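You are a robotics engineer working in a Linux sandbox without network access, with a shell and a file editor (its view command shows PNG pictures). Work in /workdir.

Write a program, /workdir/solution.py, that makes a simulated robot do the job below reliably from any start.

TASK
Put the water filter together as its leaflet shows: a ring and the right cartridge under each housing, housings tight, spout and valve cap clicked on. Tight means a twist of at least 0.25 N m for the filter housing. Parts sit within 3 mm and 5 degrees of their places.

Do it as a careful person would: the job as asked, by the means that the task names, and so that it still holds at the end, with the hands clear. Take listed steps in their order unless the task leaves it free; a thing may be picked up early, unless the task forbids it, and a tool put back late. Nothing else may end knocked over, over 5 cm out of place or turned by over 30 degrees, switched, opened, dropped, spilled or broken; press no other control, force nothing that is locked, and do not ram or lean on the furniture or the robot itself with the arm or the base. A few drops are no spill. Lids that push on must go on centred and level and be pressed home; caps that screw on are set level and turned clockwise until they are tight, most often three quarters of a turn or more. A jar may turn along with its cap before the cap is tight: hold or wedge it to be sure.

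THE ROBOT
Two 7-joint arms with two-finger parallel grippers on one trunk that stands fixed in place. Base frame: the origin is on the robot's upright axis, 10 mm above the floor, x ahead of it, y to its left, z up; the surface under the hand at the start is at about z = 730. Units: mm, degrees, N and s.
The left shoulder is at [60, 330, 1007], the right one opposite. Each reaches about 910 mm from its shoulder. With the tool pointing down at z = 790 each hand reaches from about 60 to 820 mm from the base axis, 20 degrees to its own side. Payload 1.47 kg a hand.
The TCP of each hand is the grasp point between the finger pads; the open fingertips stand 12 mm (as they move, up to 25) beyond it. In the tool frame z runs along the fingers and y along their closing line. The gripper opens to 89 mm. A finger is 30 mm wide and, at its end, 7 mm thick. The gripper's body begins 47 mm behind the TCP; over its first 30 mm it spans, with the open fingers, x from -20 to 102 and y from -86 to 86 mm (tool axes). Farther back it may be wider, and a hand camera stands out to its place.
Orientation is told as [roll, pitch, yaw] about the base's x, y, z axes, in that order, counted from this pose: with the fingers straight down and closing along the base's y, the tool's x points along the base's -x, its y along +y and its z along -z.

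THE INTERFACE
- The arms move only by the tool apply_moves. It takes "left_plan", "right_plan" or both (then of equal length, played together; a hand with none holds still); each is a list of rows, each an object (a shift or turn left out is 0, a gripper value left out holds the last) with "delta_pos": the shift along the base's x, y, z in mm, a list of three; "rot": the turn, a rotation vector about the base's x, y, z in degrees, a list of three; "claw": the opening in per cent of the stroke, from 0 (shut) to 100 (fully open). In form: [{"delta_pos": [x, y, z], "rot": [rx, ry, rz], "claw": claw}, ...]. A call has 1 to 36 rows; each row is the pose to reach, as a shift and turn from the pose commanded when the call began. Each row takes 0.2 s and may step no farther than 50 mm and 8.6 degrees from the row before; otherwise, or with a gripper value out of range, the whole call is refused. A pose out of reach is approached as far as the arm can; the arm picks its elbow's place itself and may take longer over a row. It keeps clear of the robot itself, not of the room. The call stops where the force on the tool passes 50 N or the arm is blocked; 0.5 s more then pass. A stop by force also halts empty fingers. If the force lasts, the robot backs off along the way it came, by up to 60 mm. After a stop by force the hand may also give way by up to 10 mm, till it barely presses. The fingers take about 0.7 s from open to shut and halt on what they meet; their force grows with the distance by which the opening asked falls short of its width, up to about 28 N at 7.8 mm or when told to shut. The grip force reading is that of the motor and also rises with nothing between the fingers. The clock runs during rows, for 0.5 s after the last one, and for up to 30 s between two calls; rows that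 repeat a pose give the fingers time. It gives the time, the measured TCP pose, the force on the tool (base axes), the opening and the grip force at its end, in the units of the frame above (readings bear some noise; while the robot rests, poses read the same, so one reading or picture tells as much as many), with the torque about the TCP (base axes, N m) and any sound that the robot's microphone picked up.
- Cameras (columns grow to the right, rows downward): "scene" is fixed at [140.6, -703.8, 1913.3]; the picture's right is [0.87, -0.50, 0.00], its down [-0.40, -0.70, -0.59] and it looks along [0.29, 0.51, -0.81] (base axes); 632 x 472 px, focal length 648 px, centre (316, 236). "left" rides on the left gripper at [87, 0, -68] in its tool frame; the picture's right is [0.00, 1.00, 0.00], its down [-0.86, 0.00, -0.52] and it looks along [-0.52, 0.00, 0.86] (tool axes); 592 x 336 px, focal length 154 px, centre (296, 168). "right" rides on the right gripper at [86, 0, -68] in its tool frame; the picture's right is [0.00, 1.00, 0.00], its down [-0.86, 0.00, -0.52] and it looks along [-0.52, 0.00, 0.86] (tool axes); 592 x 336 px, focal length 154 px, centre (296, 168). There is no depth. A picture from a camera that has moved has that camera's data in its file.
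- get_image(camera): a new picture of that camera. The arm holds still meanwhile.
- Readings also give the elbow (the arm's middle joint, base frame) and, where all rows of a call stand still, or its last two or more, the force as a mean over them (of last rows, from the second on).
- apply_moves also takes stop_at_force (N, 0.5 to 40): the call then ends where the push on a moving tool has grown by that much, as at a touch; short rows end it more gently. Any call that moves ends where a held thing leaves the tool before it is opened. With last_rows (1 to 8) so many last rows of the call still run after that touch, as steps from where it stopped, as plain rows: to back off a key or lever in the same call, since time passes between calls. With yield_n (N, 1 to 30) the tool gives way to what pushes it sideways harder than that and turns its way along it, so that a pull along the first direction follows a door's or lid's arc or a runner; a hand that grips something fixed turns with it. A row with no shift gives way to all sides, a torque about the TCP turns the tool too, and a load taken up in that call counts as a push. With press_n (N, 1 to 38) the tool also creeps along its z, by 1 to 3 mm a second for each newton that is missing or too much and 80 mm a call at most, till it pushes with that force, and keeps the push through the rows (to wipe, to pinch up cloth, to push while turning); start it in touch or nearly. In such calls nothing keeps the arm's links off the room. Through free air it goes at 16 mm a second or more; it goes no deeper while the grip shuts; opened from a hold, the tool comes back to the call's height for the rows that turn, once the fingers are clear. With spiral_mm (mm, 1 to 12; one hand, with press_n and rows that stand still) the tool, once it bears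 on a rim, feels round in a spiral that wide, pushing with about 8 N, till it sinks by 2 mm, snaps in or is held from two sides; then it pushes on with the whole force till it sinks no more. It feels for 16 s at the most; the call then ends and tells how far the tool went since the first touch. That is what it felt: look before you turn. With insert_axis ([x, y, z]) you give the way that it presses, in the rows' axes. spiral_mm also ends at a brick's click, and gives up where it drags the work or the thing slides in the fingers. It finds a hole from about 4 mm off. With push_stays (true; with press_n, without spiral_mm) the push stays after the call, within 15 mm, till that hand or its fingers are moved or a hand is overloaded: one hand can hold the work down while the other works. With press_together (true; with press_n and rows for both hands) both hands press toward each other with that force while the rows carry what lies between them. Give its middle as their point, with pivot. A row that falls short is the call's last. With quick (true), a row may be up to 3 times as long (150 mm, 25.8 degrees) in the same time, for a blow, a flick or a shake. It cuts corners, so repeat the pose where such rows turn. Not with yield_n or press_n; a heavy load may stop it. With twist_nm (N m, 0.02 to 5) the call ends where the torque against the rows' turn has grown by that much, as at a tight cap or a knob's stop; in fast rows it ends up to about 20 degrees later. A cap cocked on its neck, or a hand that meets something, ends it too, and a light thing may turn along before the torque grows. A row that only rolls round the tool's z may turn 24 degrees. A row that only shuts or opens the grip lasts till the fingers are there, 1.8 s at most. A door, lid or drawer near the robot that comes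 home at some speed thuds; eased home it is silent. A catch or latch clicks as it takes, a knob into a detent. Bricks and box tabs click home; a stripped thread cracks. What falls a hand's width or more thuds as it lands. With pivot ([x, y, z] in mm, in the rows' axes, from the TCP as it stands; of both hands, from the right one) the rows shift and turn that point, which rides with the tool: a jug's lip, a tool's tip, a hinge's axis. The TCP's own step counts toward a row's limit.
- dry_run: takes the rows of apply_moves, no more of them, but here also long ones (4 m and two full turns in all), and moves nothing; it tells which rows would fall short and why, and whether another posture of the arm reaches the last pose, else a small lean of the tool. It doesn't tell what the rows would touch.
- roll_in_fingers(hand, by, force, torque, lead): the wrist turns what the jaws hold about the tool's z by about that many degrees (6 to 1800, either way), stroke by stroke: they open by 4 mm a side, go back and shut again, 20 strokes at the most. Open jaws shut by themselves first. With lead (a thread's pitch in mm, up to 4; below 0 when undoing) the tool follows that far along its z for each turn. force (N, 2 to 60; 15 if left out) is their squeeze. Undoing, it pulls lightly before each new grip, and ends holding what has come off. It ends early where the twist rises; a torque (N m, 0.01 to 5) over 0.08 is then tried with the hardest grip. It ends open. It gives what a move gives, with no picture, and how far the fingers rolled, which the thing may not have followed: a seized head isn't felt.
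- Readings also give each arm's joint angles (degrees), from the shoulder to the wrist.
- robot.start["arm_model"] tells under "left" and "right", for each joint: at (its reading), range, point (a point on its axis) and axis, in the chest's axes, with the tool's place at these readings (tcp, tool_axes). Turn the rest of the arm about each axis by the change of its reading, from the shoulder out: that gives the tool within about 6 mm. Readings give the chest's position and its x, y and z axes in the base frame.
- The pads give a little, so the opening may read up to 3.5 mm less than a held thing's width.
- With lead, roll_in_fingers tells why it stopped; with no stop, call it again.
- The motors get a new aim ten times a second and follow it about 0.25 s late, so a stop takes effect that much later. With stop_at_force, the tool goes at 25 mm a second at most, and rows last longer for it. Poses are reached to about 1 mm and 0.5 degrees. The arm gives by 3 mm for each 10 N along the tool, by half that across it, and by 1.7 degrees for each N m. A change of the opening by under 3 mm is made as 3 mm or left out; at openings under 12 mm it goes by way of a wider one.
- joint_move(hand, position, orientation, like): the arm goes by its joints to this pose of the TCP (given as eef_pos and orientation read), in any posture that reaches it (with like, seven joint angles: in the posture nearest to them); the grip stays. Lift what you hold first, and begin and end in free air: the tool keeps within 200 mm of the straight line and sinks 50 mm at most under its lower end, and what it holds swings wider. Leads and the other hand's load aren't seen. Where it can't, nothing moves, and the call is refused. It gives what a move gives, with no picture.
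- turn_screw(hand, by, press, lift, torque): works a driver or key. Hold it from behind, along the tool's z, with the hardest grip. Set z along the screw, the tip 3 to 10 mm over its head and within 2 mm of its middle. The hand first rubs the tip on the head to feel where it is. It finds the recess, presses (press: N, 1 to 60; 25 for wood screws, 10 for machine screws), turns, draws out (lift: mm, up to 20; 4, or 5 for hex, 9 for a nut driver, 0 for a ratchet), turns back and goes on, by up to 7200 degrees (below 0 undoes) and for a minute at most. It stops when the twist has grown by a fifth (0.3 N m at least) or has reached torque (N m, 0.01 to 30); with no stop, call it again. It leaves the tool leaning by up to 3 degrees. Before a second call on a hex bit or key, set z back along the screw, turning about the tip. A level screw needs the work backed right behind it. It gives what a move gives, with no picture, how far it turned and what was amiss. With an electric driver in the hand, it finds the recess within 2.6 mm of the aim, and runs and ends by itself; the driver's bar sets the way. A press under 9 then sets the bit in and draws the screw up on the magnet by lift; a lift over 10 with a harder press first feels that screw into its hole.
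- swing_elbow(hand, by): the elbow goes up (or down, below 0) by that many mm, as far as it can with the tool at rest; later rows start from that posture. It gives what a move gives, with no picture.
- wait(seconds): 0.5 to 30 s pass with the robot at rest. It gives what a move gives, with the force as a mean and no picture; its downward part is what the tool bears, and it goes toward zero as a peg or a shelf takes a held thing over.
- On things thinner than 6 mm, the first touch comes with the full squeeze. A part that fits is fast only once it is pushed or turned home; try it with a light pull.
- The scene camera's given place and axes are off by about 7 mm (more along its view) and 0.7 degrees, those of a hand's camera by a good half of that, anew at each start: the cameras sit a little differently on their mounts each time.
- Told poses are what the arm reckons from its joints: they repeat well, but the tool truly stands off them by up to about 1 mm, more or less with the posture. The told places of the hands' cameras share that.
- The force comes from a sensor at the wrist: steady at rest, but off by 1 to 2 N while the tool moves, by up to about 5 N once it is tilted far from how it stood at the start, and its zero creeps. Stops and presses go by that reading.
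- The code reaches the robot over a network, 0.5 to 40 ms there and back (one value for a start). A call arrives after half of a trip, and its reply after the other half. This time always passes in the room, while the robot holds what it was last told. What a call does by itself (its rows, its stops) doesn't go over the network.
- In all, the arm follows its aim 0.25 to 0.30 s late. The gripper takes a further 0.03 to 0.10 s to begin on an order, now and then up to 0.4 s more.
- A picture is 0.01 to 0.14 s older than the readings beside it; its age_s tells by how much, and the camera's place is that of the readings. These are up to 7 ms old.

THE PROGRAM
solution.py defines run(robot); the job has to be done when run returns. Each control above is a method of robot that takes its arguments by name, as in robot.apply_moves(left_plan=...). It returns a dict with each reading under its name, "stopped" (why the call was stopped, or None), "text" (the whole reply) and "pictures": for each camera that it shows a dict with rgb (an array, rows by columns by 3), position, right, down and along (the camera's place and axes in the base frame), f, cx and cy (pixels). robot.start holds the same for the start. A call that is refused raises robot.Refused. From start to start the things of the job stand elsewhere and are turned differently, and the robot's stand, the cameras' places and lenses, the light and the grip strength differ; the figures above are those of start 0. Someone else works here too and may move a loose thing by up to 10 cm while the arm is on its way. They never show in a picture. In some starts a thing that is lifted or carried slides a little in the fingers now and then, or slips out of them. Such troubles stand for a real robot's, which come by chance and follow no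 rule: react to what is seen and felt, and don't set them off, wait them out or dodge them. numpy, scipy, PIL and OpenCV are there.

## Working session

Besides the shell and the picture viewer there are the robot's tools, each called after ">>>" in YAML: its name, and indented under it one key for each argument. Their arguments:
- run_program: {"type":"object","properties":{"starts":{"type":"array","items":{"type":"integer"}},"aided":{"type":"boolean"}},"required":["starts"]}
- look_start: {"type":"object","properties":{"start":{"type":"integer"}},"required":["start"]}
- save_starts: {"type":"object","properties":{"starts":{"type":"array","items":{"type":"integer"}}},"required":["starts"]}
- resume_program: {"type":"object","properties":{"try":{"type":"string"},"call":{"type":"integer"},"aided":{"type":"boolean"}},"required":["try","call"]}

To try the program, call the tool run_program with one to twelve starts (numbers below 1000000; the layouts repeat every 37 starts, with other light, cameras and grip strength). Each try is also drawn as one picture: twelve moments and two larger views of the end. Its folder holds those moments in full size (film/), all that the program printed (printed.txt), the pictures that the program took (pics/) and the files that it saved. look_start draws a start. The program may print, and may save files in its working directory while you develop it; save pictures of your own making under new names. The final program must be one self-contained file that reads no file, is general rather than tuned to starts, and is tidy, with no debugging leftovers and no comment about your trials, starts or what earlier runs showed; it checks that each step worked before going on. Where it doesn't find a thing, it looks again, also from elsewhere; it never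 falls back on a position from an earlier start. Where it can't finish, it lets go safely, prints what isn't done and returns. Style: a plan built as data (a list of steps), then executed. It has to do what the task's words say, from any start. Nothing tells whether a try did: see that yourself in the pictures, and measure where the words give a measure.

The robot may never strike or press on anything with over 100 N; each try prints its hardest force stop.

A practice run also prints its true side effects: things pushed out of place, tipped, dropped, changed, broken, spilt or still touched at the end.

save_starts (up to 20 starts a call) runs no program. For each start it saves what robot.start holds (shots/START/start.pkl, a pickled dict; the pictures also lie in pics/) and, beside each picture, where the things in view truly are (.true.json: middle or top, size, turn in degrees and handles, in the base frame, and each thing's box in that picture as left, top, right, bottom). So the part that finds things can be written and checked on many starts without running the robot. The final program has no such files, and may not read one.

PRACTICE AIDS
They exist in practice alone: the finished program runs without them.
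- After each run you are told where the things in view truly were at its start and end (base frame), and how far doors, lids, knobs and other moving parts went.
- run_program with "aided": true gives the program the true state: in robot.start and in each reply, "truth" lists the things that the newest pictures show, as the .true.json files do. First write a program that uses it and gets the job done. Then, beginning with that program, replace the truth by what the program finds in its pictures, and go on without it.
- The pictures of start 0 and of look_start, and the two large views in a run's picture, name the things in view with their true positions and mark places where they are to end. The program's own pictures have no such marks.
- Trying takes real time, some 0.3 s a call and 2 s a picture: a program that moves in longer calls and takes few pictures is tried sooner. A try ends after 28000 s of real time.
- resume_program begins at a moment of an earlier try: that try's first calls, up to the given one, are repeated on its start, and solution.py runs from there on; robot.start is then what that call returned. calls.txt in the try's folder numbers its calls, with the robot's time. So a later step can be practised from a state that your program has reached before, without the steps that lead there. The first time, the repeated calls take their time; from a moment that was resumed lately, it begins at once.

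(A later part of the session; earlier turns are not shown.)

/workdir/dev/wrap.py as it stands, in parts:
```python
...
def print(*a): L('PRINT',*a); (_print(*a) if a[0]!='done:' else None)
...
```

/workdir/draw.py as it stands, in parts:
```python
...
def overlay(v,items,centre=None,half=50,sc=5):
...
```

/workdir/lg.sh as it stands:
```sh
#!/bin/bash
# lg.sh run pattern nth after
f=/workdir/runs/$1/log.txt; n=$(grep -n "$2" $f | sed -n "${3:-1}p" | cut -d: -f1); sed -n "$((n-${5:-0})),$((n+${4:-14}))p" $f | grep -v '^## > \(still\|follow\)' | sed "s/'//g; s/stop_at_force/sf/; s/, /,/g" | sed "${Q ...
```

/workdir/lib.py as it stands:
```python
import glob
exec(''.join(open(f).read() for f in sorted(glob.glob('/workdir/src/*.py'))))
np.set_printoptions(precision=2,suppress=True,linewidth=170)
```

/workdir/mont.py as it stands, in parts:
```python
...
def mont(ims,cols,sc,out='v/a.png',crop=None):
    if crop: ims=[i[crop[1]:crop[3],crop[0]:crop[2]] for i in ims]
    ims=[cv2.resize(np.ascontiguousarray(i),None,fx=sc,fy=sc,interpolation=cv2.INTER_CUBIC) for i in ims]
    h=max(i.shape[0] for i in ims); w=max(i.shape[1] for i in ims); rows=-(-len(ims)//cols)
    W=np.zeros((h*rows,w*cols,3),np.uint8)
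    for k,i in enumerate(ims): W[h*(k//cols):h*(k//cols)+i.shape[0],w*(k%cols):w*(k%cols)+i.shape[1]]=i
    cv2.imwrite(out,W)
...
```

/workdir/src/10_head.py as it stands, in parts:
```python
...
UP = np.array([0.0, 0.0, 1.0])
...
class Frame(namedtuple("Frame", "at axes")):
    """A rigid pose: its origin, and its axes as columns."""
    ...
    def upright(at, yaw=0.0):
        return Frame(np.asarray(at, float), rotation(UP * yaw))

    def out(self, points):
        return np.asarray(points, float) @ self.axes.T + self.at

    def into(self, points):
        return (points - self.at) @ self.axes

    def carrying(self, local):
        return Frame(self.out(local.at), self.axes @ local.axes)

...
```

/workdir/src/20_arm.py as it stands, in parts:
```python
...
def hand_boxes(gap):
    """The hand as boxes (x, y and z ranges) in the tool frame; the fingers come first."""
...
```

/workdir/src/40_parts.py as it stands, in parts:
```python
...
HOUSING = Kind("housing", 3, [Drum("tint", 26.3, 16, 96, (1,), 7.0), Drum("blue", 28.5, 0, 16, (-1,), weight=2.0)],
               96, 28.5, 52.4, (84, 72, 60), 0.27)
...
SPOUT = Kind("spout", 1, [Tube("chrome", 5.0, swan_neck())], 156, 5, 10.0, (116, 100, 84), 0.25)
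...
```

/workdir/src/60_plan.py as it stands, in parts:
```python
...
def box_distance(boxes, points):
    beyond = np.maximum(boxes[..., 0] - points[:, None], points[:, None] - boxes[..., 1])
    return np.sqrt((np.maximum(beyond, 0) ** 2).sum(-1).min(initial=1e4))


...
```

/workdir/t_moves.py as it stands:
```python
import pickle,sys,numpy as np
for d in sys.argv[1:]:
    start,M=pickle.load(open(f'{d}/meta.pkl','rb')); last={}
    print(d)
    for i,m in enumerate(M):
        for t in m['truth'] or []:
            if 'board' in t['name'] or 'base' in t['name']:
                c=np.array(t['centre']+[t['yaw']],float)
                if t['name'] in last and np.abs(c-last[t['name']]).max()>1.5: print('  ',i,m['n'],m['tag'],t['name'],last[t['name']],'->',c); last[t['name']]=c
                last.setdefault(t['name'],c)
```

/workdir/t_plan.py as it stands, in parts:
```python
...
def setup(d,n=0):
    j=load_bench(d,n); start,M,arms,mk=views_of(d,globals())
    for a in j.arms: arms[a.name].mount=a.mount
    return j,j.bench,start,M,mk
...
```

View /workdir/v/a.png

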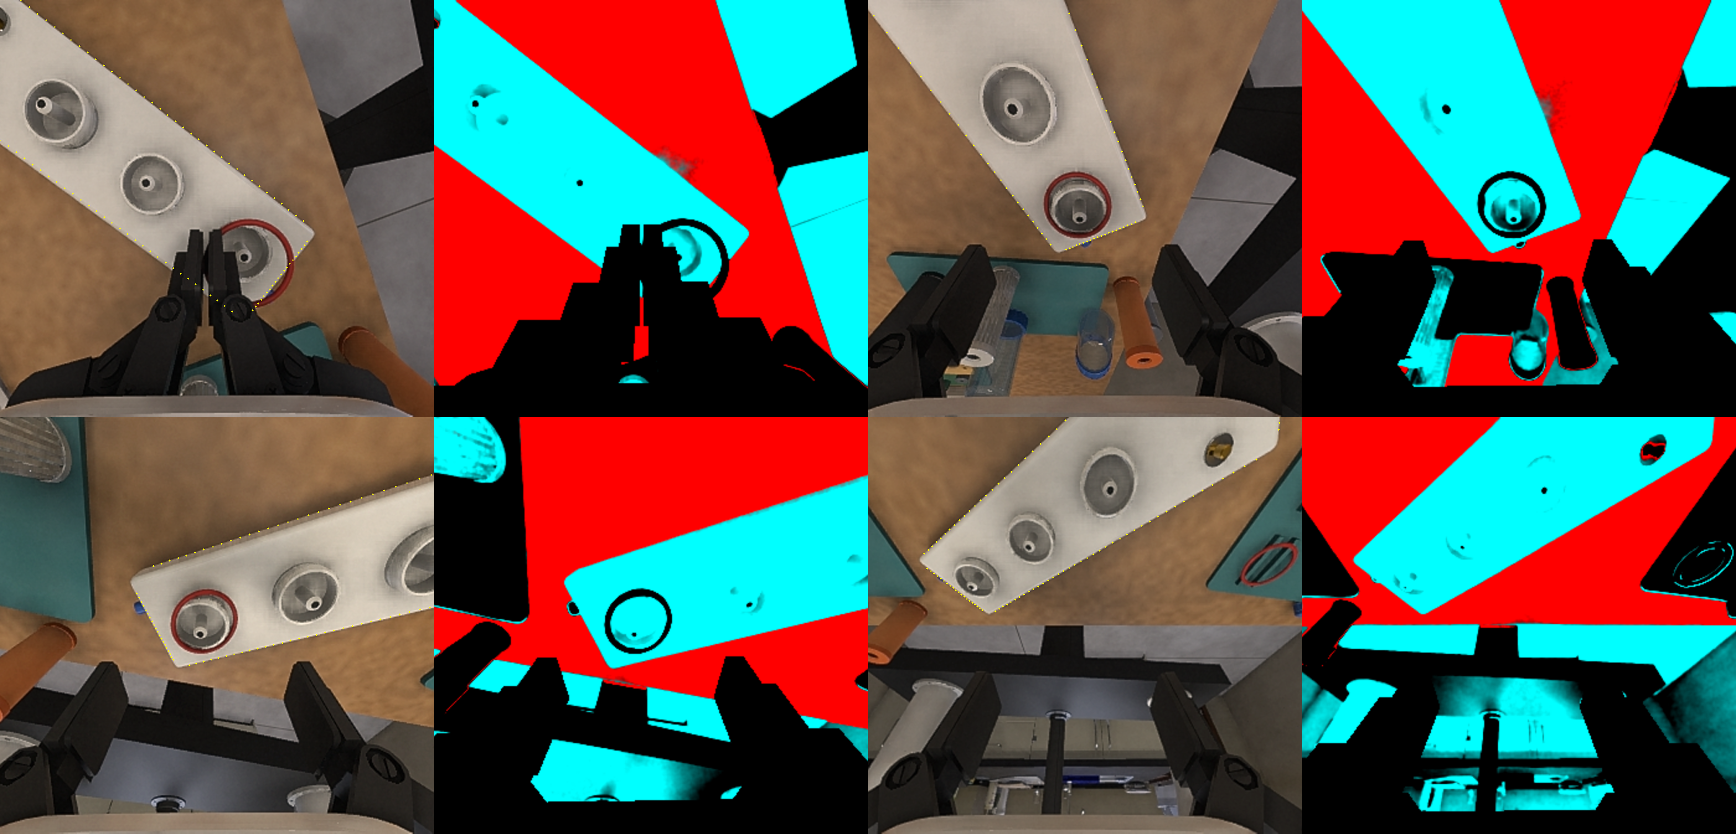

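```bash
cd /workdir && for s in 29:2 32:1 0:1 17:1; do echo "== $s"; W=230 ./lg.sh 011_start${s%:*} 'stopped on its way' ${s#*:} 2 7; done; python t_moves.py runs/011_start{10,17,27,35,0,32}
```

```text
== 29:2
85 t169 r 2  -> [599.8,-279.3,802.4] [-0.2,-0.2,-179.9] F[0.6,0.3,-0.1] Tz0.0 g20.3/0.1 
86 t171 r 9 {sf: 3.0} -> [599.9,-278.7,791.7] [-0.1,0.3,-179.8] F[-0.1,0.5,1.8] Tz-0.01 g20.3/0.6 
87 t172 r 1  -> [599.9,-278.3,791.5] [-0.2,0.2,-179.9] F[0.0,1.6,2.4] Tz-0.03 g8.8/27.7 
88 t174 r 5  -> [599.6,-278.8,818.7] [0.3,0.1,-179.9] F[0.1,0.3,-0.3] Tz0.0 g8.8/27.7 
## < pick (([ -0.4,-23.6, 24.4]),([  0.2, -0.2,-57.3]))
## > insert 
89 t176 r 15  -> [563.4,-164.5,858.7] [0.1,0.2,-165.8] F[0.3,0.0,-0.1] Tz0.0 g0.0/21.1 [STOP 5 (right hand): the held thing left the tool; the commanded pose is now the measured one]
## PRINT ring on collar 1: the right arm was stopped on its way
## > recover 
90 t177 r 4  -> [563.5,-164.6,898.0] [0.0,0.2,-165.8] F[0.3,0.5,-0.1] Tz0.0 g0.0/20.4 
== 32:1
38 pic left #14
## < still_there (True,0.91,ERR [-0.1  0.8  1.9] tilt 0.0/0)
39 t83 l 2  -> [607.7,-146.1,795.4] [0.1,28.1,89.9] F[-0.1,-0.5,-0.2] Tz0.0 g20.0/0.1 
40 t86 l 9 {sf: 3.0} -> [608.0,-146.0,783.3] [-0.4,27.9,90.2] F[0.0,-0.5,0.0] Tz0.0 g20.0/0.1 
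41 t87 l 1  -> [608.0,-146.2,783.4] [-0.4,27.9,90.2] F[-0.1,-0.8,0.3] Tz-0.01 g4.4/25.9 
42 t88 l 5  -> [608.3,-145.9,811.2] [0.3,27.7,90.5] F[-0.5,-0.9,-0.2] Tz0.03 g0.0/23.2 [STOP 5 (left hand): the held thing left the tool; the commanded pose is now the measured one]
## PRINT ring on collar 1: the left arm was stopped on its way
## > recover 
43 t90 l 4  -> [608.2,-145.8,851.4] [0.3,27.6,90.5] F[-0.2,-0.9,-0.5] Tz0.01 g0.0/22.5 
== 0:1
192 t417 r 2  -> [681.2,72.1,824.7] [0.0,41.9,-91.7] F[-0.5,-0.3,0.3] Tz-0.06 g67.0/0.2 
193 t421 r 14 {sf: 4.0} -> [681.5,71.5,764.3] [0.2,42.3,-91.5] F[-0.7,-0.3,0.5] Tz-0.07 g67.0/0.1 
194 t422 r 1  -> [681.6,71.5,764.6] [0.2,42.3,-91.5] F[-0.4,-0.2,0.4] Tz-0.07 g52.2/27.8 
195 t424 r 5  -> [681.4,71.4,792.6] [0.2,42.3,-91.5] F[-0.5,-0.4,0.3] Tz-0.06 g51.4/0.9 
## < pick (([59.4, 0. ,59. ]),([-45.4,  1. ,-34.9]))
## > set_down 
196 t425 r 22  -> [681.7,71.1,852.7] [0.2,42.2,-91.7] F[-0.6,-0.3,0.1] Tz-0.06 g0.0/21.6 [STOP 3 (right hand): the held thing left the tool; the commanded pose is now the measured one]
## PRINT housing 2 screwed tight: the right arm was stopped on its way
## > recover 
197 t426 r 4  -> [681.5,71.3,892.6] [0.2,42.3,-91.6] F[-0.4,-0.5,0.2] Tz-0.04 g0.0/22.6 
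== 17:1
213 t519 l 2  -> [680.9,191.5,860.4] [0.1,0.0,165.0] F[-0.1,-0.9,0.4] Tz0.01 g66.8/0.0 
214 t521 l 9 {sf: 4.0} -> [680.8,192.5,820.0] [0.1,0.0,165.0] F[-0.1,-0.8,0.4] Tz0.01 g66.8/0.1 
215 t523 l 1  -> [680.9,192.5,821.2] [0.0,0.0,164.9] F[-0.9,-0.8,2.8] Tz0.01 g53.2/28.0 
216 t524 l 5  -> [680.7,192.5,848.6] [-0.1,0.0,164.9] F[0.0,-1.0,-0.7] Tz0.01 g53.2/27.7 
## < pick (([ 0. , 0. ,84.4]),([  0. , -0. ,-57.3]))
## > insert 
217 t526 l 10  -> [680.6,192.1,960.7] [0.2,-0.2,164.9] F[0.1,-0.7,0.1] Tz0.0 g0.0/21.0 [STOP 4 (left hand): the held thing left the tool; the commanded pose is now the measured one]
## PRINT housing 3 screwed tight: the left arm was stopped on its way
## > recover 
218 t527 l 4  -> [680.4,191.8,1000.1] [0.2,-0.3,164.9] F[0.3,-0.7,-0.2] Tz0.01 g0.0/21.1 
runs/011_start10
   28 136 pick filter base [ 623. -137.  760.   60.] -> [ 620. -137.  760.   60.]
   43 271 click filter base [ 620. -137.  760.   60.] -> [ 617. -137.  760.   60.]
runs/011_start17
   19 61 insert seal board [ 672. -227.  751.  -85.] -> [ 678. -227.  751.  -86.]
   34 155 screw filter base [562. 127. 765. -26.] -> [557. 123. 765. -24.]
   35 161 pick filter base [557. 123. 765. -24.] -> [557. 125. 765. -24.]
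   76 359 find_again seal board [ 678. -227.  751.  -86.] -> [ 676. -224.  751.  -85.]
runs/011_start27
   46 239 screw filter base [ 603. -230.  765.  -90.] -> [ 601. -231.  765.  -90.]
   61 307 pick filter base [ 601. -231.  765.  -90.] -> [ 599. -231.  765.  -91.]
   63 338 pick filter base [ 599. -231.  765.  -91.] -> [ 597. -231.  765.  -92.]
runs/011_start35
   15 46 insert seal board [ 659. -438.  753.  -99.] -> [ 663. -438.  753.  -99.]
   35 157 pick filter base [603. -91. 767.  46.] -> [601. -90. 767.  45.]
   47 228 set_down filter base [601. -90. 767.  45.] -> [594. -92. 767.  46.]
runs/011_start0
   57 250 pick filter base [576. -68. 758. 127.] -> [575. -70. 758. 126.]
   72 334 set_down seal board [ 652. -369.  744.  -86.] -> [ 653. -373.  744.  -84.]
runs/011_start32
```

```bash
cd /workdir && g(){ echo "== $1"; W=${W:-190} ./lg.sh 011_start$1 "$2" ${3:-1} ${4:-3} ${5:-16}; }; g 17 '^155 pic' 1 0 17; g 35 '^228 pic' 1 0 14; g 27 'does not go' 1 3 26
```

```text
== 17
140 t257 l 2  -> [455.3,179.8,949.0] [-0.1,-0.9,165.0] F[-0.4,-0.3,-0.4] Tz0.0 g52.0/28.0 
141 t261 l 19 {sf: 4.0} -> [456.0,179.4,863.8] [0.3,-0.6,164.9] F[-0.7,-1.4,0.4] Tz0.0 g52.0/27.6 ["STOP 19 (left hand): force
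142 t262 l 3 {sf: 4.0} -> [456.0,179.4,863.8] [0.3,-0.6,164.9] F[0.1,-3.0,0.3] Tz0.02 g52.0/27.9 ["STOP 2 (left hand): force
143 t279 l 2 {press_n: 8,spiral_mm: 6,insert_axis: [0,0,-1]} -> [449.5,170.9,863.4] [0.2,0.5,163.2] F[14.3,-2.1,4.8] Tz-0.05 g52.0/27.1 [the left tool went since the first touch: [-6.7,-8.3,
144 t280 l 2  -> [449.5,170.9,863.4] [0.2,0.5,163.2] F[8.7,-0.6,4.1] Tz0.0 g52.0/26.6 
145 t281 l 2  -> [449.6,170.9,863.4] [0.3,0.3,163.2] F[6.4,-1.2,1.4] Tz0.02 g52.0/27.1 
146 t282 l 2  -> [449.7,170.9,863.4] [0.3,0.0,163.2] F[2.5,0.7,1.7] Tz0.01 g52.0/27.1 
147 t283 l 2  -> [449.7,170.9,863.4] [0.3,0.0,163.1] F[3.7,0.2,-0.9] Tz0.01 g52.0/27.9 
148 t284 l 2  -> [449.7,170.9,863.4] [0.3,-0.1,163.1] F[1.8,1.3,0.1] Tz0.0 g52.0/26.8 
149 t285 l 2  -> [449.7,170.9,863.4] [0.4,-0.1,163.1] F[2.7,-0.5,-0.7] Tz0.02 g52.0/26.8 
150 t286 l 2  -> [449.8,170.9,863.4] [0.5,-0.4,163.0] F[-0.4,-1.3,-0.2] Tz-0.03 g52.0/27.1 
151 t287 l 3 {sf: 4.0} -> [449.9,170.9,863.4] [0.5,-0.7,163.0] F[0.4,-1.3,0.2] Tz0.0 g52.0/26.7 ["STOP 2 (left hand): force
## < insert foot 44.7
152 t288 l 1  -> [449.8,170.4,863.4] [0.4,-0.7,163.1] F[-0.3,-0.5,0.3] Tz0.0 g61.2/0.1 
153 t290 l 6  -> [449.7,170.1,919.2] [-0.2,-0.5,163.1] F[-0.6,-0.7,0.0] Tz0.0 g61.2/0.1 
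## > screw 
154 t291 l 4  -> [455.2,179.9,910.5] [0.2,-0.3,164.9] F[-0.4,-0.7,0.5] Tz-0.01 g66.0/0.0 
155 pic left #34
== 35
221 pic right #46
## > sight_load ERR [ 0.4 -0.2 -0.7] tilt 0.2/0
## < sight_load (([-9.9, 0. ,27.8]),([ 19.5,  0.1,-53.9]),0.65,ERR [ 0.4 -0.2 -0.7] tilt 0.2/0)
## < follow_base (([599.6,-90.1,765.8]),45.0,share 0.38,[([600.0,-90.0,767.0],45.0)])
222 t596 r 2  -> [714.1,-13.2,831.7] [0.5,19.6,135.4] F[4.6,1.4,9.3] Tz0.02 g26.8/28.0 
223 t597 r 2  -> [714.7,-13.6,830.8] [0.7,19.8,135.2] F[10.4,3.1,14.0] Tz0.12 g26.8/27.6 
224 t598 r 2  -> [714.4,-13.0,830.2] [0.6,19.4,135.6] F[13.9,4.3,25.4] Tz0.16 g26.8/28.0 
225 t599 r 2  -> [716.0,-11.9,828.7] [0.0,19.6,135.2] F[16.2,3.4,33.5] Tz0.29 g26.8/28.5 
## PRINT valve cap clicked on: the right arm fell short
## > recover 
226 t601 r 4  -> [710.1,-12.4,835.8] [-1.9,20.7,133.9] F[0.2,0.0,-0.3] Tz-0.02 g26.8/28.0 
## > set_down 
227 t605 r 18  -> [759.6,-90.6,801.9] [-0.1,19.9,-135.2] F[0.3,0.3,0.0] Tz0.0 g26.8/27.4 
228 pic right #47
== 27
188 t428 r 2  -> [600.9,-197.7,951.3] [-0.1,28.7,-105.1] F[-1.5,0.7,2.3] Tz-0.1 g52.7/27.9 
189 t429 r 20 {sf: 4.0} -> [601.5,-197.6,951.3] [0.1,28.8,-105.0] F[-1.0,0.6,-0.6] Tz-0.1 g52.7/27.5 ["STOP 2 (right hand): force
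190 t446 r 2 {press_n: 8,spiral_mm: 6,insert_axis: [0,0,-1]} -> [596.4,-195.7,949.2] [1.0,29.0,-104.4] F[0.5,0.0,5.9] Tz-0.07 g52.7/27.1 [the right tool went since the first touch: [-4.8,1.8
191 t447 r 2  -> [596.0,-195.9,949.3] [0.8,29.0,-104.6] F[0.4,0.1,3.7] Tz-0.06 g52.7/27.2 
192 t448 r 19 {sf: 4.0} -> [596.0,-195.4,948.0] [-0.3,29.1,-104.6] F[-1.1,0.8,-1.3] Tz-0.11 g52.7/27.7 ["STOP 3 (right hand): force
193 t465 r 2 {press_n: 8,spiral_mm: 6,insert_axis: [0,0,-1]} -> [591.7,-193.5,945.2] [0.8,29.0,-103.9] F[1.2,-1.1,5.4] Tz-0.14 g52.7/28.0 [the right tool went since the first touch: [-4.5,1.
194 t466 r 2  -> [592.0,-193.6,945.3] [0.6,29.0,-103.9] F[1.0,-0.9,5.0] Tz-0.14 g52.7/27.5 
195 t467 r 2  -> [591.9,-193.6,945.4] [0.5,29.0,-104.0] F[0.9,-0.7,3.6] Tz-0.14 g52.7/27.2 
196 t468 r 2  -> [591.5,-193.3,945.8] [0.4,29.0,-104.0] F[0.8,-0.9,2.7] Tz-0.13 g52.7/28.1 
197 t469 r 2  -> [591.7,-193.4,945.8] [0.2,29.0,-104.1] F[0.3,-0.4,2.3] Tz-0.11 g52.7/27.6 
198 t470 r 19 {sf: 4.0} -> [592.1,-193.8,945.6] [0.1,29.1,-104.2] F[0.1,-0.3,0.5] Tz-0.11 g52.7/27.1 ["STOP 3 (right hand): force
199 t487 r 2 {press_n: 8,spiral_mm: 6,insert_axis: [0,0,-1]} -> [587.8,-187.8,946.5] [0.6,28.9,-104.4] F[1.4,-2.2,6.6] Tz-0.13 g52.7/27.2 [the right tool went since the first touch: [-4.4,5.
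200 t488 r 2  -> [587.7,-187.6,946.7] [0.3,28.9,-104.5] F[1.2,-1.9,5.4] Tz-0.11 g52.7/27.4 
201 t489 r 2  -> [588.1,-187.8,946.9] [0.0,28.9,-104.6] F[0.6,-1.3,4.0] Tz-0.11 g52.7/27.8 
202 t490 r 2  -> [588.1,-187.8,947.0] [-0.2,28.9,-104.6] F[0.5,-1.2,2.6] Tz-0.12 g52.7/27.1 
203 t491 r 2  -> [588.1,-188.1,947.0] [-0.3,29.0,-104.6] F[0.3,-0.6,2.8] Tz-0.11 g52.7/27.6 
204 t492 r 19 {sf: 4.0} -> [588.1,-188.1,946.7] [-0.1,29.1,-104.6] F[-0.5,0.1,0.8] Tz-0.1 g52.7/28.1 ["STOP 3 (right hand): force
205 t510 r 2 {press_n: 8,spiral_mm: 6,insert_axis: [0,0,-1]} -> [587.6,-193.0,945.2] [0.3,29.4,-104.5] F[-0.1,2.3,6.0] Tz-0.07 g52.7/27.2 [the right tool went since the first touch: [-1.3,-4
206 t511 r 2  -> [586.5,-193.6,944.4] [0.0,29.2,-104.7] F[-0.5,1.1,3.9] Tz-0.08 g52.7/27.4 
207 t512 r 18 {sf: 4.0} -> [586.5,-193.6,944.4] [0.0,29.2,-104.7] F[-1.2,0.7,1.1] Tz-0.11 g52.7/27.5 ["STOP 3 (right hand): force
208 t529 r 2 {press_n: 8,spiral_mm: 6,insert_axis: [0,0,-1]} -> [585.3,-187.8,944.5] [0.1,28.9,-104.4] F[-2.5,-1.3,6.8] Tz-0.15 g52.7/27.8 [the right tool went since the first touch: [-1.4,6
209 t530 r 2  -> [584.8,-187.8,944.6] [-0.1,29.0,-104.4] F[-1.7,-0.4,3.6] Tz-0.13 g52.7/27.1 
210 t531 r 18 {sf: 4.0} -> [584.9,-187.2,944.6] [-0.1,28.8,-104.4] F[-1.1,0.1,0.3] Tz-0.1 g52.7/27.3 ["STOP 2 (right hand): force
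211 t548 r 2 {press_n: 8,spiral_mm: 6,insert_axis: [0,0,-1]} -> [578.9,-186.4,943.7] [0.9,28.9,-102.5] F[0.5,-1.0,6.2] Tz-0.16 g52.7/27.1 [the right tool went since the first touch: [-5.9,0.
212 t549 r 2  -> [578.2,-186.1,944.0] [0.6,29.0,-102.5] F[-0.1,-0.1,4.8] Tz-0.14 g52.7/27.5 
213 t550 r 2  -> [578.6,-186.1,944.1] [0.4,29.0,-102.7] F[-0.1,-0.2,3.8] Tz-0.12 g52.7/27.4 
## PRINT housing 2 screwed tight: the housing does not go onto its seat
## > recover 
214 t551 r 4  -> [576.5,-185.5,981.6] [-0.4,28.9,-102.9] F[-1.1,0.4,-1.6] Tz-0.11 g52.7/26.8 
## > set_down 
```

```bash
cd /workdir && g(){ echo "== $1"; W=${W:-170} ./lg.sh 011_start$1 "$2" ${3:-1} ${4:-3} ${5:-16}; }; g 17 '^139 t' 1 0 13; g 35 '^221 pic' 1 0 11; g 27 '^187 t' 1 0 15;  g 32 'pick ceramic' 1 19 0
```

```text
== 17
## < still_there (True,0.77,ERR [ 1.2  1.6 -0.2] tilt 0.0/0)
133 t246 l 2  -> [457.8,411.0,868.0] [-0.4,0.0,-165.2] F[-0.4,-0.2,0.5] Tz0.01 g66.4/0.2 
134 t249 l 9 {sf: 4.0} -> [457.5,410.7,829.3] [0.1,-0.1,-164.7] F[0.1,-0.4,0.5] Tz0.01 g66.4/0.0 
135 t250 l 1  -> [457.6,410.7,829.4] [0.1,-0.1,-164.7] F[0.1,-0.4,0.6] Tz0.01 g52.0/27.5 
136 t252 l 5  -> [457.7,410.4,857.1] [0.1,-0.1,-164.7] F[0.0,-0.2,-0.6] Tz0.0 g52.0/28.4 
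## < pick (([-0.3, 0. ,84.6]),([ -0.1,  0.1,-57.3]))
## > insert 
137 t255 l 13  -> [455.6,179.4,965.7] [0.1,0.1,165.0] F[-0.2,-0.1,-0.3] Tz0.0 g52.0/28.1 
138 pic left #33
## > sight_load ERR [ 1.2 -0.7 -0.9] tilt 0.2/0
## < sight_load (([ 1. ,-0. ,81.9]),([ -0.6,  0.1,-57.3]),0.66,ERR [ 2.1 -0.9  1.8] tilt 0.7/0)
## < follow_base (([562.3,128.1,764.8]),-25.7,share 0.62,[([562.0,127.0,765.0],-26.0)])
139 t256 l 2  -> [454.5,179.3,954.0] [-0.2,-0.5,165.0] F[-0.2,-0.4,-0.2] Tz0.01 g52.0/28.1 
== 35
214 t584 r 24  -> [550.0,-491.0,812.6] [0.1,19.9,75.2] F[-0.1,0.2,0.2] Tz-0.01 g41.2/0.2 
215 pic right #45
## < still_there (True,0.98,ERR [ 0.4 -0.1 -0.7] tilt 0.0/0)
216 t586 r 2  -> [551.6,-490.4,800.1] [0.1,19.9,75.2] F[0.0,0.5,-0.2] Tz-0.01 g41.2/0.1 
217 t587 r 6 {sf: 4.0} -> [551.7,-490.3,775.0] [0.1,19.9,75.2] F[0.0,0.4,0.0] Tz-0.01 g41.2/0.0 
218 t588 r 1  -> [550.8,-489.8,775.3] [0.1,19.9,74.7] F[-0.1,0.2,0.2] Tz-0.01 g26.8/28.3 
219 t590 r 5  -> [551.7,-489.3,803.9] [-0.4,20.0,74.5] F[0.2,0.3,0.0] Tz-0.03 g26.8/28.3 
## < pick (([-9.9, 0. ,27.8]),([ 19.5,  0.1,-53.9]))
## > insert 
220 t595 r 23  -> [713.3,-14.0,834.3] [0.2,20.1,135.2] F[0.5,0.7,1.6] Tz-0.05 g26.8/28.3 
221 pic right #46
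== 27
180 pic right #39
## < still_there (True,0.64,ERR [-10.2  -9.6   3.9] tilt 22.6/0)
181 t415 r 2  -> [519.8,231.7,871.1] [0.2,10.1,-118.4] F[-1.0,0.3,-0.6] Tz-0.05 g66.3/0.1 
182 t418 r 11 {sf: 4.0} -> [519.1,231.9,822.9] [-0.2,9.8,-118.0] F[-0.6,0.7,0.0] Tz-0.04 g66.3/0.0 
183 t419 r 1  -> [519.2,231.8,822.8] [-0.2,9.8,-118.0] F[-0.4,0.7,0.1] Tz-0.04 g53.0/28.1 
184 t421 r 5  -> [519.1,230.9,850.5] [0.2,10.0,-117.9] F[-1.0,0.5,-1.2] Tz-0.05 g53.0/27.9 
## < pick (([-44.3,  0. , 71.7]),([ 30. ,  5.4,-48.5]))
## > insert 
185 t426 r 20  -> [601.4,-196.4,963.8] [-0.2,31.6,-105.1] F[-0.8,0.6,-1.1] Tz-0.09 g52.7/27.4 
186 pic right #40
## > sight_load ERR [  0.6 -13.6  -1.7] tilt 5.6/22
## < sight_load (([-39.4,  0. , 73.8]),([ 27.5,  5.4,-50. ]),0.17,ERR [  1.4 -10.8  -1. ] tilt 6.2/22)
## < follow_base (([ 601.2,-230.4, 764. ]),-90.1,share 0.55,[([602.0,-230.0,765.0],-90.0)])
187 t427 r 2  -> [601.7,-197.4,955.7] [-0.1,28.7,-105.1] F[-0.8,0.6,-1.0] Tz-0.08 g52.7/27.5 
== 32
## > pick ceramic cartridge [442.5 348.1 792.4] ease 16.0 left lean 0/-0 roll -3/-3 goal [582.6  59.2 770.4]
138 t258 l 11  -> [442.4,347.9,883.1] [0.1,0.0,-180.0] F[-0.1,-0.4,0.1] Tz-0.02 g50.4/0.1 
139 pic left #37
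## < still_there (True,0.93,ERR [-0.9  0.3  0.4] tilt 0.0/0)
140 t260 l 2  -> [442.7,347.6,868.6] [0.1,0.0,-180.0] F[-0.1,-0.6,0.0] Tz-0.02 g50.4/0.1 
141 t262 l 9 {sf: 4.0} -> [441.7,348.9,833.6] [0.1,0.0,-180.0] F[-0.1,-0.4,-0.2] Tz-0.01 g50.4/0.1 
142 t263 l 1  -> [441.7,349.1,833.7] [-0.3,-0.2,180.0] F[-0.1,0.0,-0.2] Tz-0.01 g36.3/28.1 
143 t264 l 5  -> [441.6,349.5,861.3] [0.2,0.0,180.0] F[-0.1,-0.3,-1.2] Tz-0.02 g35.6/27.9 
## < pick (([ 0.7, 0. ,87.3]),([ -0.2, -0.3,-57.3]))
## > insert 
144 t268 l 18  -> [582.5,59.2,901.0] [-0.3,-0.4,150.0] F[0.4,0.5,-1.1] Tz-0.02 g35.6/28.1 
145 pic left #38
## > sight_load ERR [ 0.9  1.5 25.7] tilt 0.2/1
## < sight_load (([ 3.4, 0. ,91.1]),([ -2.3, -0.3,-57.3]),0.38,ERR [ 1.8  1.  21.9] tilt 1.9/1)
## < follow_base (([571.4,108.8,766.4]),-77.6,share 0.77,[([571.0,108.0,766.0],-78.0)])
146 t270 l 2  -> [582.4,58.9,898.4] [0.2,-2.3,150.0] F[-0.1,-0.3,-0.9] Tz-0.02 g35.2/27.9 
147 t270 l 2  -> [582.5,58.6,891.4] [0.2,-2.3,150.0] F[-0.4,-0.4,-0.9] Tz-0.02 g35.2/28.5 
148 t272 l 12 {sf: 4.0} -> [582.8,58.6,883.7] [-0.2,-2.0,150.0] F[-0.1,-0.1,0.2] Tz-0.01 g35.2/28.0 ["STOP 5 (left hand): force
```

```bash
cd /workdir && cat > t_x.py <<'E'
from t_plan import *; from draw import *; from mont import mont
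j,b,start,M,mk=setup('011_start35'); ims=[]
v=mk(M[46]); ims.append(v.raw[...,::-1]); print({k:x for k,x in M[46]['read'].items() if 'right' in k})
for t in v.truth:
    if 'housing' in t['name']:
        f=Frame.upright(np.array(t['centre'])-48*UP); P=v.tool.into(f.out(HOUSING.surface))
        print(t['centre'],[round(box_distance(bx[None],P),1) for bx in hand_boxes(v.gap)], v.tool.into(f.out(96*UP)))
j,b,start,M,mk=setup('011_start27')
for i in (37,38,39): v=mk(M[i]); ims.append(v.raw[...,::-1]); print(M[i]['tag'])
mont(ims,2,1.4)
E
python t_x.py; grep -n "^22[2-5] " runs/011_start35/calls.txt | cut -c1-300; ls runs/011_start35/film
```

```text
{'right_eef_pos': [713.3, -14.0, 834.3], 'right_orientation': [0.2, 20.1, 135.2], 'right_force': [0.5, 0.7, 1.6], 'right_wrist_torque': [-0.11, 0.11, -0.05], 'right_finger_gap': 26.8, 'right_grasp_force': 28.3, 'right_joint angles': [31.5, 59.8, -0.1, 50.4, -21.2, 66.6, 84.3], 'right_elbow': [299.1, -184.0, 1109.0], "right joints allow a turn about the tool's z of": [100.0, -270.0], 'right_mean force': [0.05, 0.37, 0.16]}
[636.0, -54.0, 823.0] [np.float64(37.2), np.float64(71.4), np.float64(30.3), np.float64(71.0), np.float64(20.1), np.float64(72.9), np.float64(6.2), np.float64(72.3), np.float64(7.6), np.float64(42.5), np.float64(28.1), np.float64(99.2), np.float64(100.0), np.float64(81.4)] [-12.43  83.   -43.34]
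[516.0, -175.0, 823.0] [np.float64(100.0), np.float64(100.0), np.float64(100.0), np.float64(100.0), np.float64(100.0), np.float64(100.0), np.float64(100.0), np.float64(100.0), np.float64(100.0), np.float64(100.0), np.float64(100.0), np.float64(100.0), np.float64(100.0), np.float64(100.0)] [-12.32 253.42 -42.71]
[576.0, -114.0, 823.0] [np.float64(100.0), np.float64(100.0), np.float64(100.0), np.float64(100.0), np.float64(100.0), np.float64(100.0), np.float64(91.0), np.float64(100.0), np.float64(92.4), np.float64(100.0), np.float64(95.1), np.float64(100.0), np.float64(100.0), np.float64(100.0)] [-12.71 167.85 -43.14]
find_again
find_again
pick
222:222 596.2 s apply_moves
223:223 597.1 s apply_moves
224:224 598.1 s apply_moves
225:225 599.0 s apply_moves
00_0s.png
01_23s.png
02_80s.png
03_105s.png
04_137s.png
05_174s.png
06_246s.png
07_360s.png
08_504s.png
09_689s.png
10_963s.png
11_1076s.png
```

View /workdir/v/a.png

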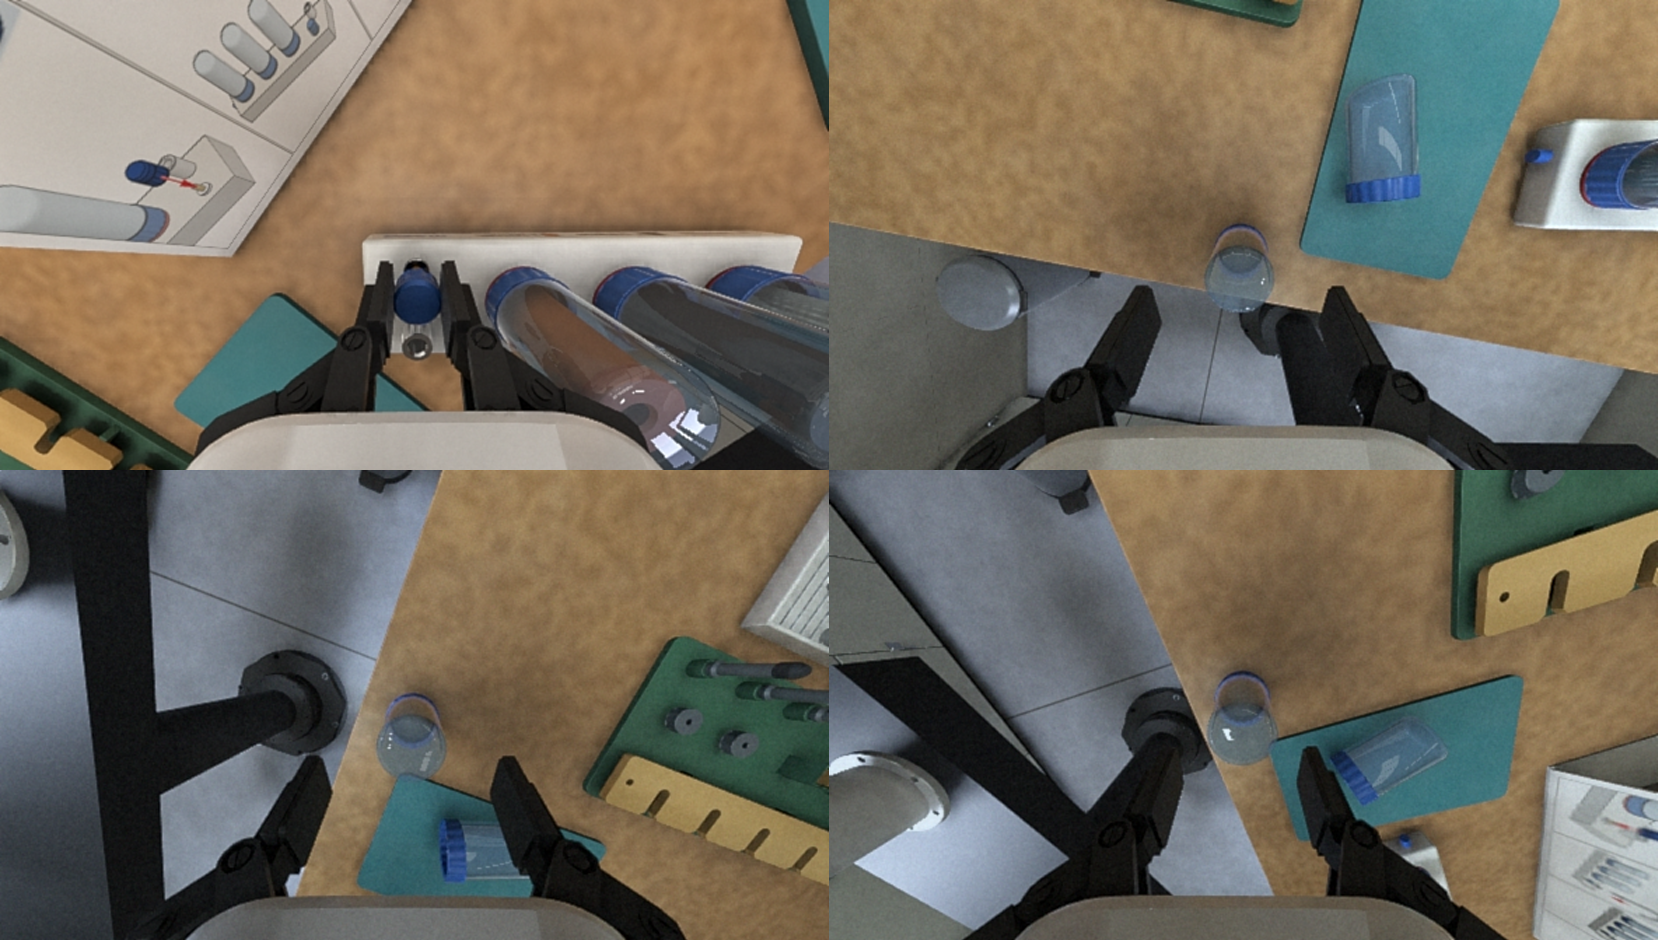

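```bash
cd /workdir && g(){ echo "== $1"; W=${W:-130} ./lg.sh 011_start$1 "$2" ${3:-1} ${4:-3} ${5:-16}; }; g 0 'pick spout' 1 24 0; g 10 'push_home' 1 50 2 | awk 'NR<5 || NR%3==0 || /##/ || /snap/'; g 32 'pick spout' 1 48 0 | awk 'NR<19 || NR%3==0 || /##/'
```

```text
== 0
## > pick spout [ 744.2 -408.8  816.6] ease 14.1 right lean 0/-1 roll 26/-79 goal [474.3  22.4 764.7]
322 t787 r 22  -> [743.6,-408.5,936.0] [0.2,0.4,-160.5] F[-0.3,-0.3,0.4] Tz-0.01 g48.8/0.1 
323 pic right #70
## < still_there (True,0.34,ERR [ 1.4 -1.   0.3] tilt 1.1/1)
324 t788 r 2  -> [743.9,-408.3,922.2] [0.1,-0.3,-160.5] F[-0.2,-0.6,0.1] Tz-0.02 g24.1/0.0 
325 t792 r 15 {sf: 4.0} -> [743.7,-408.5,854.6] [-0.2,0.0,-160.5] F[-0.3,-0.2,0.2] Tz-0.02 g24.1/0.1 
326 t793 r 1  -> [743.9,-408.6,854.7] [0.0,0.0,-160.5] F[0.4,-0.5,0.1] Tz-0.02 g10.0/28.1 
327 t794 r 5  -> [744.5,-409.0,882.1] [-0.3,0.0,-160.5] F[-0.1,-0.1,-0.3] Tz-0.02 g10.0/27.8 
## < pick (([  0.6,  0. ,116. ]),([ -0.3, -1.1,-57.3]))
## > insert 
328 t800 r 25  -> [473.9,22.9,918.4] [0.2,0.0,141.1] F[-0.1,-0.4,2.6] Tz-0.01 g10.0/28.2 
329 pic right #71
## > sight_load ERR [ 8.7  9.  20.9] tilt 1.3/3
## < sight_load (([-16.9,  0.9,113.9]),([ 10.5, -1.2,-56.3]),0.46,ERR [ 5.9  9.3 28.3] tilt 10.6/3)
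## < follow_base (([575.2,-70. ,758.7]),126.3,share 0.97,[([575.0,-70.0,758.0],126.0)])
330 t802 r 4  -> [470.6,31.1,917.7] [-0.6,9.7,141.1] F[-3.4,1.1,16.7] Tz-0.05 g10.4/27.9 
331 t802 r 2  -> [473.3,29.8,917.7] [-0.9,10.6,141.3] F[-4.9,2.1,29.4] Tz-0.04 g10.7/27.8 
## PRINT spout clicked on: the right arm fell short
## > recover 
332 t804 r 4  -> [472.7,21.4,936.6] [0.7,11.0,141.3] F[-0.4,-0.4,-0.4] Tz-0.01 g10.0/27.7 
## > set_down 
333 t806 r 9  -> [437.1,-87.1,880.2] [-0.2,10.5,141.2] F[-0.3,-0.2,-0.2] Tz0.0 g10.0/27.6 
334 pic right #72
== 10
252 t712 r 2  -> [728.3,-21.3,795.7] [0.1,-14.1,-41.0] F[1.9,2.4,0.3] Tz-0.05 g26.9/28.1 
## < insert foot 34.0
## > push_home 
254 t714 r 2  -> [728.2,-21.3,795.3] [0.1,-14.1,-41.0] F[0.3,1.4,5.4] Tz-0.05 g26.9/27.5 
257 t717 r 2  -> [728.2,-21.4,795.3] [0.2,-14.1,-41.1] F[-1.6,1.6,13.3] Tz-0.05 g26.9/27.6 
260 t720 r 2  -> [728.0,-21.5,795.4] [0.6,-14.3,-41.3] F[0.5,1.6,21.1] Tz-0.02 g26.9/28.6 
263 t723 r 2  -> [728.0,-21.5,795.4] [0.8,-14.3,-41.4] F[-0.7,0.6,28.6] Tz-0.02 g26.9/27.7 
266 t726 r 2  -> [727.9,-21.6,795.5] [1.1,-14.4,-41.5] F[-2.0,0.9,36.5] Tz-0.03 g26.9/28.5 
269 t730 r 5  -> [728.4,-21.7,833.6] [0.2,-14.4,-41.3] F[0.0,0.3,-0.5] Tz-0.03 g35.6/0.0 [stops so far: 1]
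## > click 
271 pic right #43
## < follow_base (([ 617. ,-137.5, 760.2]),59.9,share 0.95,[([617.0,-137.0,760.0],60.0)])
273 t737 r 8 {sf: 4.0} -> [713.8,-31.1,808.2] [0.0,11.7,-150.0] F[0.0,0.2,-0.3] Tz-0.03 g0.0/22.6 [stops so far: 1]
## > push_home 
275 t739 r 2  -> [714.5,-30.4,806.5] [0.1,12.2,-150.0] F[-0.7,-1.3,3.8] Tz-0.04 g0.0/22.2 [stops so far: 1]
278 t742 r 2  -> [714.8,-30.1,806.4] [0.1,12.8,-150.0] F[-3.0,-1.3,10.7] Tz-0.03 g0.0/22.1 [stops so far: 1]
281 t745 r 2  -> [714.8,-30.1,806.2] [0.2,13.4,-150.0] F[-4.7,-2.0,19.1] Tz-0.03 g0.0/22.3 [stops so far: 1]
284 t748 r 2  -> [714.7,-30.1,806.0] [0.2,14.2,-150.0] F[-3.5,-1.0,25.5] Tz-0.02 g0.0/22.0 [stops so far: 1]
287 t751 r 2  -> [714.7,-30.2,805.7] [0.3,14.9,-150.0] F[-4.3,-2.0,33.1] Tz-0.03 g0.0/22.1 [stops so far: 1]
290 t754 r 2  -> [714.1,-30.2,846.5] [0.1,12.1,-150.1] F[0.4,0.7,0.0] Tz-0.05 g0.0/22.5 [stops so far: 2]
## PRINT valve cap clicked on: the valve cap has not clicked
## > recover 
291 t755 r 4  -> [713.0,-29.4,885.2] [0.1,11.9,-150.0] F[-0.1,0.4,-0.5] Tz-0.04 g0.0/22.2 [stops so far: 2]
## > pick valve cap [707.1 -34.  777.2] ease 10.7 left lean 20/20 roll -44/-24 goal [707.1 -34.  768.7]
293 t762 joint r 0  -> [370.0,-440.1,1037.3] [-0.2,25.1,179.9] F[-0.1,0.4,-0.4] Tz-0.05 g88.8/0.0 [stops so far: 2]
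== 32
## > pick spout [ 733.4 -218.9  824.4] ease 14.4 right lean 0/-1 roll -15/58 goal [624.6 -16.  772.4]
297 t736 r 15  -> [733.1,-218.4,944.0] [0.1,0.1,174.8] F[-0.1,0.1,0.0] Tz0.01 g48.8/0.0 
298 pic right #62
## < still_there (True,0.64,ERR [ 0.5 -0.1 -0.2] tilt 1.2/1)
299 t737 r 2  -> [732.2,-220.9,929.5] [0.1,0.1,174.8] F[-0.2,-0.1,-0.1] Tz0.01 g23.5/0.1 
300 t740 r 15 {sf: 4.0} -> [732.5,-220.3,862.5] [0.1,0.0,174.8] F[0.0,0.0,0.2] Tz0.01 g23.5/0.1 
301 t741 r 1  -> [732.5,-220.1,862.5] [0.0,0.0,174.8] F[-0.1,0.4,0.2] Tz0.01 g9.9/28.2 
302 t743 r 5  -> [732.7,-220.2,890.3] [0.1,0.1,174.8] F[-0.2,-0.1,-0.5] Tz0.01 g9.9/27.9 
## < pick (([  1.7,  0. ,116.1]),([ -0.8,  0.9,-57.3]))
## > insert 
303 t747 r 17  -> [624.5,-16.1,924.0] [-0.1,-0.8,-92.5] F[-0.1,0.0,-0.3] Tz0.01 g9.9/28.1 
304 pic right #63
## > sight_load ERR [ 2.5  0.6 -0.3] tilt 1.0/0
## < sight_load (([  4.1, -0.8,112. ]),([ -1. ,  0.9,-57.3]),0.21,ERR [2.4 2.9 3.7] tilt 1.0/0)
## < follow_base (([570.9,108.7,766.4]),-77.5,share 0.78,[([570.0,108.0,766.0],-78.0)])
305 t748 r 2  -> [625.6,-19.0,912.2] [0.1,-1.3,-92.6] F[0.1,-0.1,-0.3] Tz0.01 g9.9/28.0 
306 t749 r 2  -> [626.4,-20.0,906.9] [0.1,-1.3,-92.6] F[0.0,-0.1,-0.4] Tz0.0 g9.9/28.1 
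309 t761 r 2  -> [632.9,-28.4,905.9] [0.0,-0.6,-92.6] F[0.7,1.3,3.1] Tz0.01 g9.9/28.3 
312 t764 r 9 {sf: 4.0} -> [632.3,-28.8,905.8] [-0.2,-1.1,-92.5] F[-0.1,0.0,0.5] Tz0.0 g9.9/28.3 ["STOP 3 (right hand): force
315 t773 r 2  -> [634.6,-32.9,885.6] [-0.2,-1.6,-92.7] F[-0.2,-0.2,0.3] Tz0.01 g9.9/27.2 
## < insert foot 35.1
## > push_home 
316 t774 r 2  -> [634.7,-32.8,885.6] [-0.3,-1.6,-92.7] F[-0.9,-0.8,4.6] Tz0.01 g9.9/28.0 
319 t777 r 2  -> [634.7,-32.7,885.6] [-0.1,-1.6,-92.7] F[-2.2,-2.0,13.9] Tz0.02 g9.9/27.9 
322 t780 r 2  -> [634.1,-33.5,885.6] [0.3,-1.1,-92.8] F[-2.5,-1.6,23.5] Tz0.02 g9.9/28.3 
325 t783 r 2  -> [633.7,-32.4,882.1] [0.7,-0.7,-92.8] F[-2.1,-0.6,28.1] Tz0.0 g9.9/28.0 
328 t785 r 2  -> [633.4,-31.8,876.3] [1.1,-0.6,-92.8] F[-1.2,-0.3,28.6] Tz0.01 g9.9/28.3 
331 t788 r 2  -> [633.2,-32.5,874.2] [1.2,-0.6,-92.8] F[-2.2,-1.3,36.2] Tz0.01 g9.9/27.8 
334 t791 r 2  -> [633.0,-32.7,873.9] [1.4,-0.5,-92.8] F[-2.0,-1.7,40.1] Tz0.01 g9.9/27.4 
```

```bash
cd /workdir && cat > t_x.py <<'E'
from t_plan import *; from draw import *; from mont import mont
ims=[]
for d in ('011_start0','011_start32','011_start8','011_start27','010_start21'):
    j,b,start,M,mk=setup(d)
    for m in M:
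        if 'held' in m and 'spout' in m['held'][0]:
            v=mk(m); ims.append(overlay(v,[(SPOUT.shapes,v.tool.carrying(Frame(*m['held'][1])))],None,sc=3)[150:1008,588:1188])
mont(ims,3,.9)
E
python t_x.py; grep -n "heard" runs/011_start{10,35}/log.txt | cut -c1-60,150-330;  W=400 ./lg.sh 011_start10 'push_home' 1 0 9
```

```text
runs/011_start10/log.txt:480:320 t802 apply l 2  -> [706.5, 28, 41, -21] ['heard: snap', 'stops so far: 2']
runs/011_start35/log.txt:529:344 t789 apply l 1  -> [705.9, , 48, -45] ['heard: snap', 'stops so far: 2']
245 t698 r 2 {press_n: 8,spiral_mm: 6,insert_axis: [0,0,-1]} -> [719.8,-24.7,805.9] [-0.2,-14.7,-37.3] F[0.7,1.4,6.3] Tz-0.03 g26.9/28.6 [the right tool went since the first touch: [7.0,9.1,-1.4]]
246 t699 r 2  -> [719.8,-24.7,806.0] [-0.1,-14.7,-37.3] F[1.6,1.6,4.0] Tz-0.02 g26.9/27.5 
247 t700 r 2  -> [719.7,-24.8,806.1] [-0.1,-14.7,-37.3] F[2.2,2.3,1.9] Tz-0.02 g26.9/28.7 
248 t701 r 4 {sf: 4.0} -> [719.6,-25.0,806.2] [0.0,-14.8,-37.4] F[1.7,1.5,-0.1] Tz-0.02 g26.9/28.1 ["STOP 3 (right hand): force
249 t709 r 2 {press_n: 8,spiral_mm: 6,insert_axis: [0,0,-1]} -> [729.0,-21.2,795.1] [-0.8,-14.1,-40.8] F[0.8,1.1,-0.5] Tz-0.02 g26.9/28.4 [the right tool went since the first touch: [9.5,3.7,-11.4],STOP 2 (right hand): it sank and bears again,or is held from two sides; the commanded pose is now the measured one]
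250 t710 r 1 {sf: 4.0} -> [728.5,-21.3,797.0] [-0.1,-14.1,-40.9] F[0.0,0.2,-0.7] Tz-0.02 g26.9/28.5 
251 t711 r 2  -> [728.5,-21.4,795.8] [-0.1,-14.1,-41.0] F[0.3,0.2,-0.6] Tz-0.03 g26.9/27.8 
252 t712 r 2  -> [728.3,-21.3,795.7] [0.1,-14.1,-41.0] F[1.9,2.4,0.3] Tz-0.05 g26.9/28.1 
## < insert foot 34.0
## > push_home 
```

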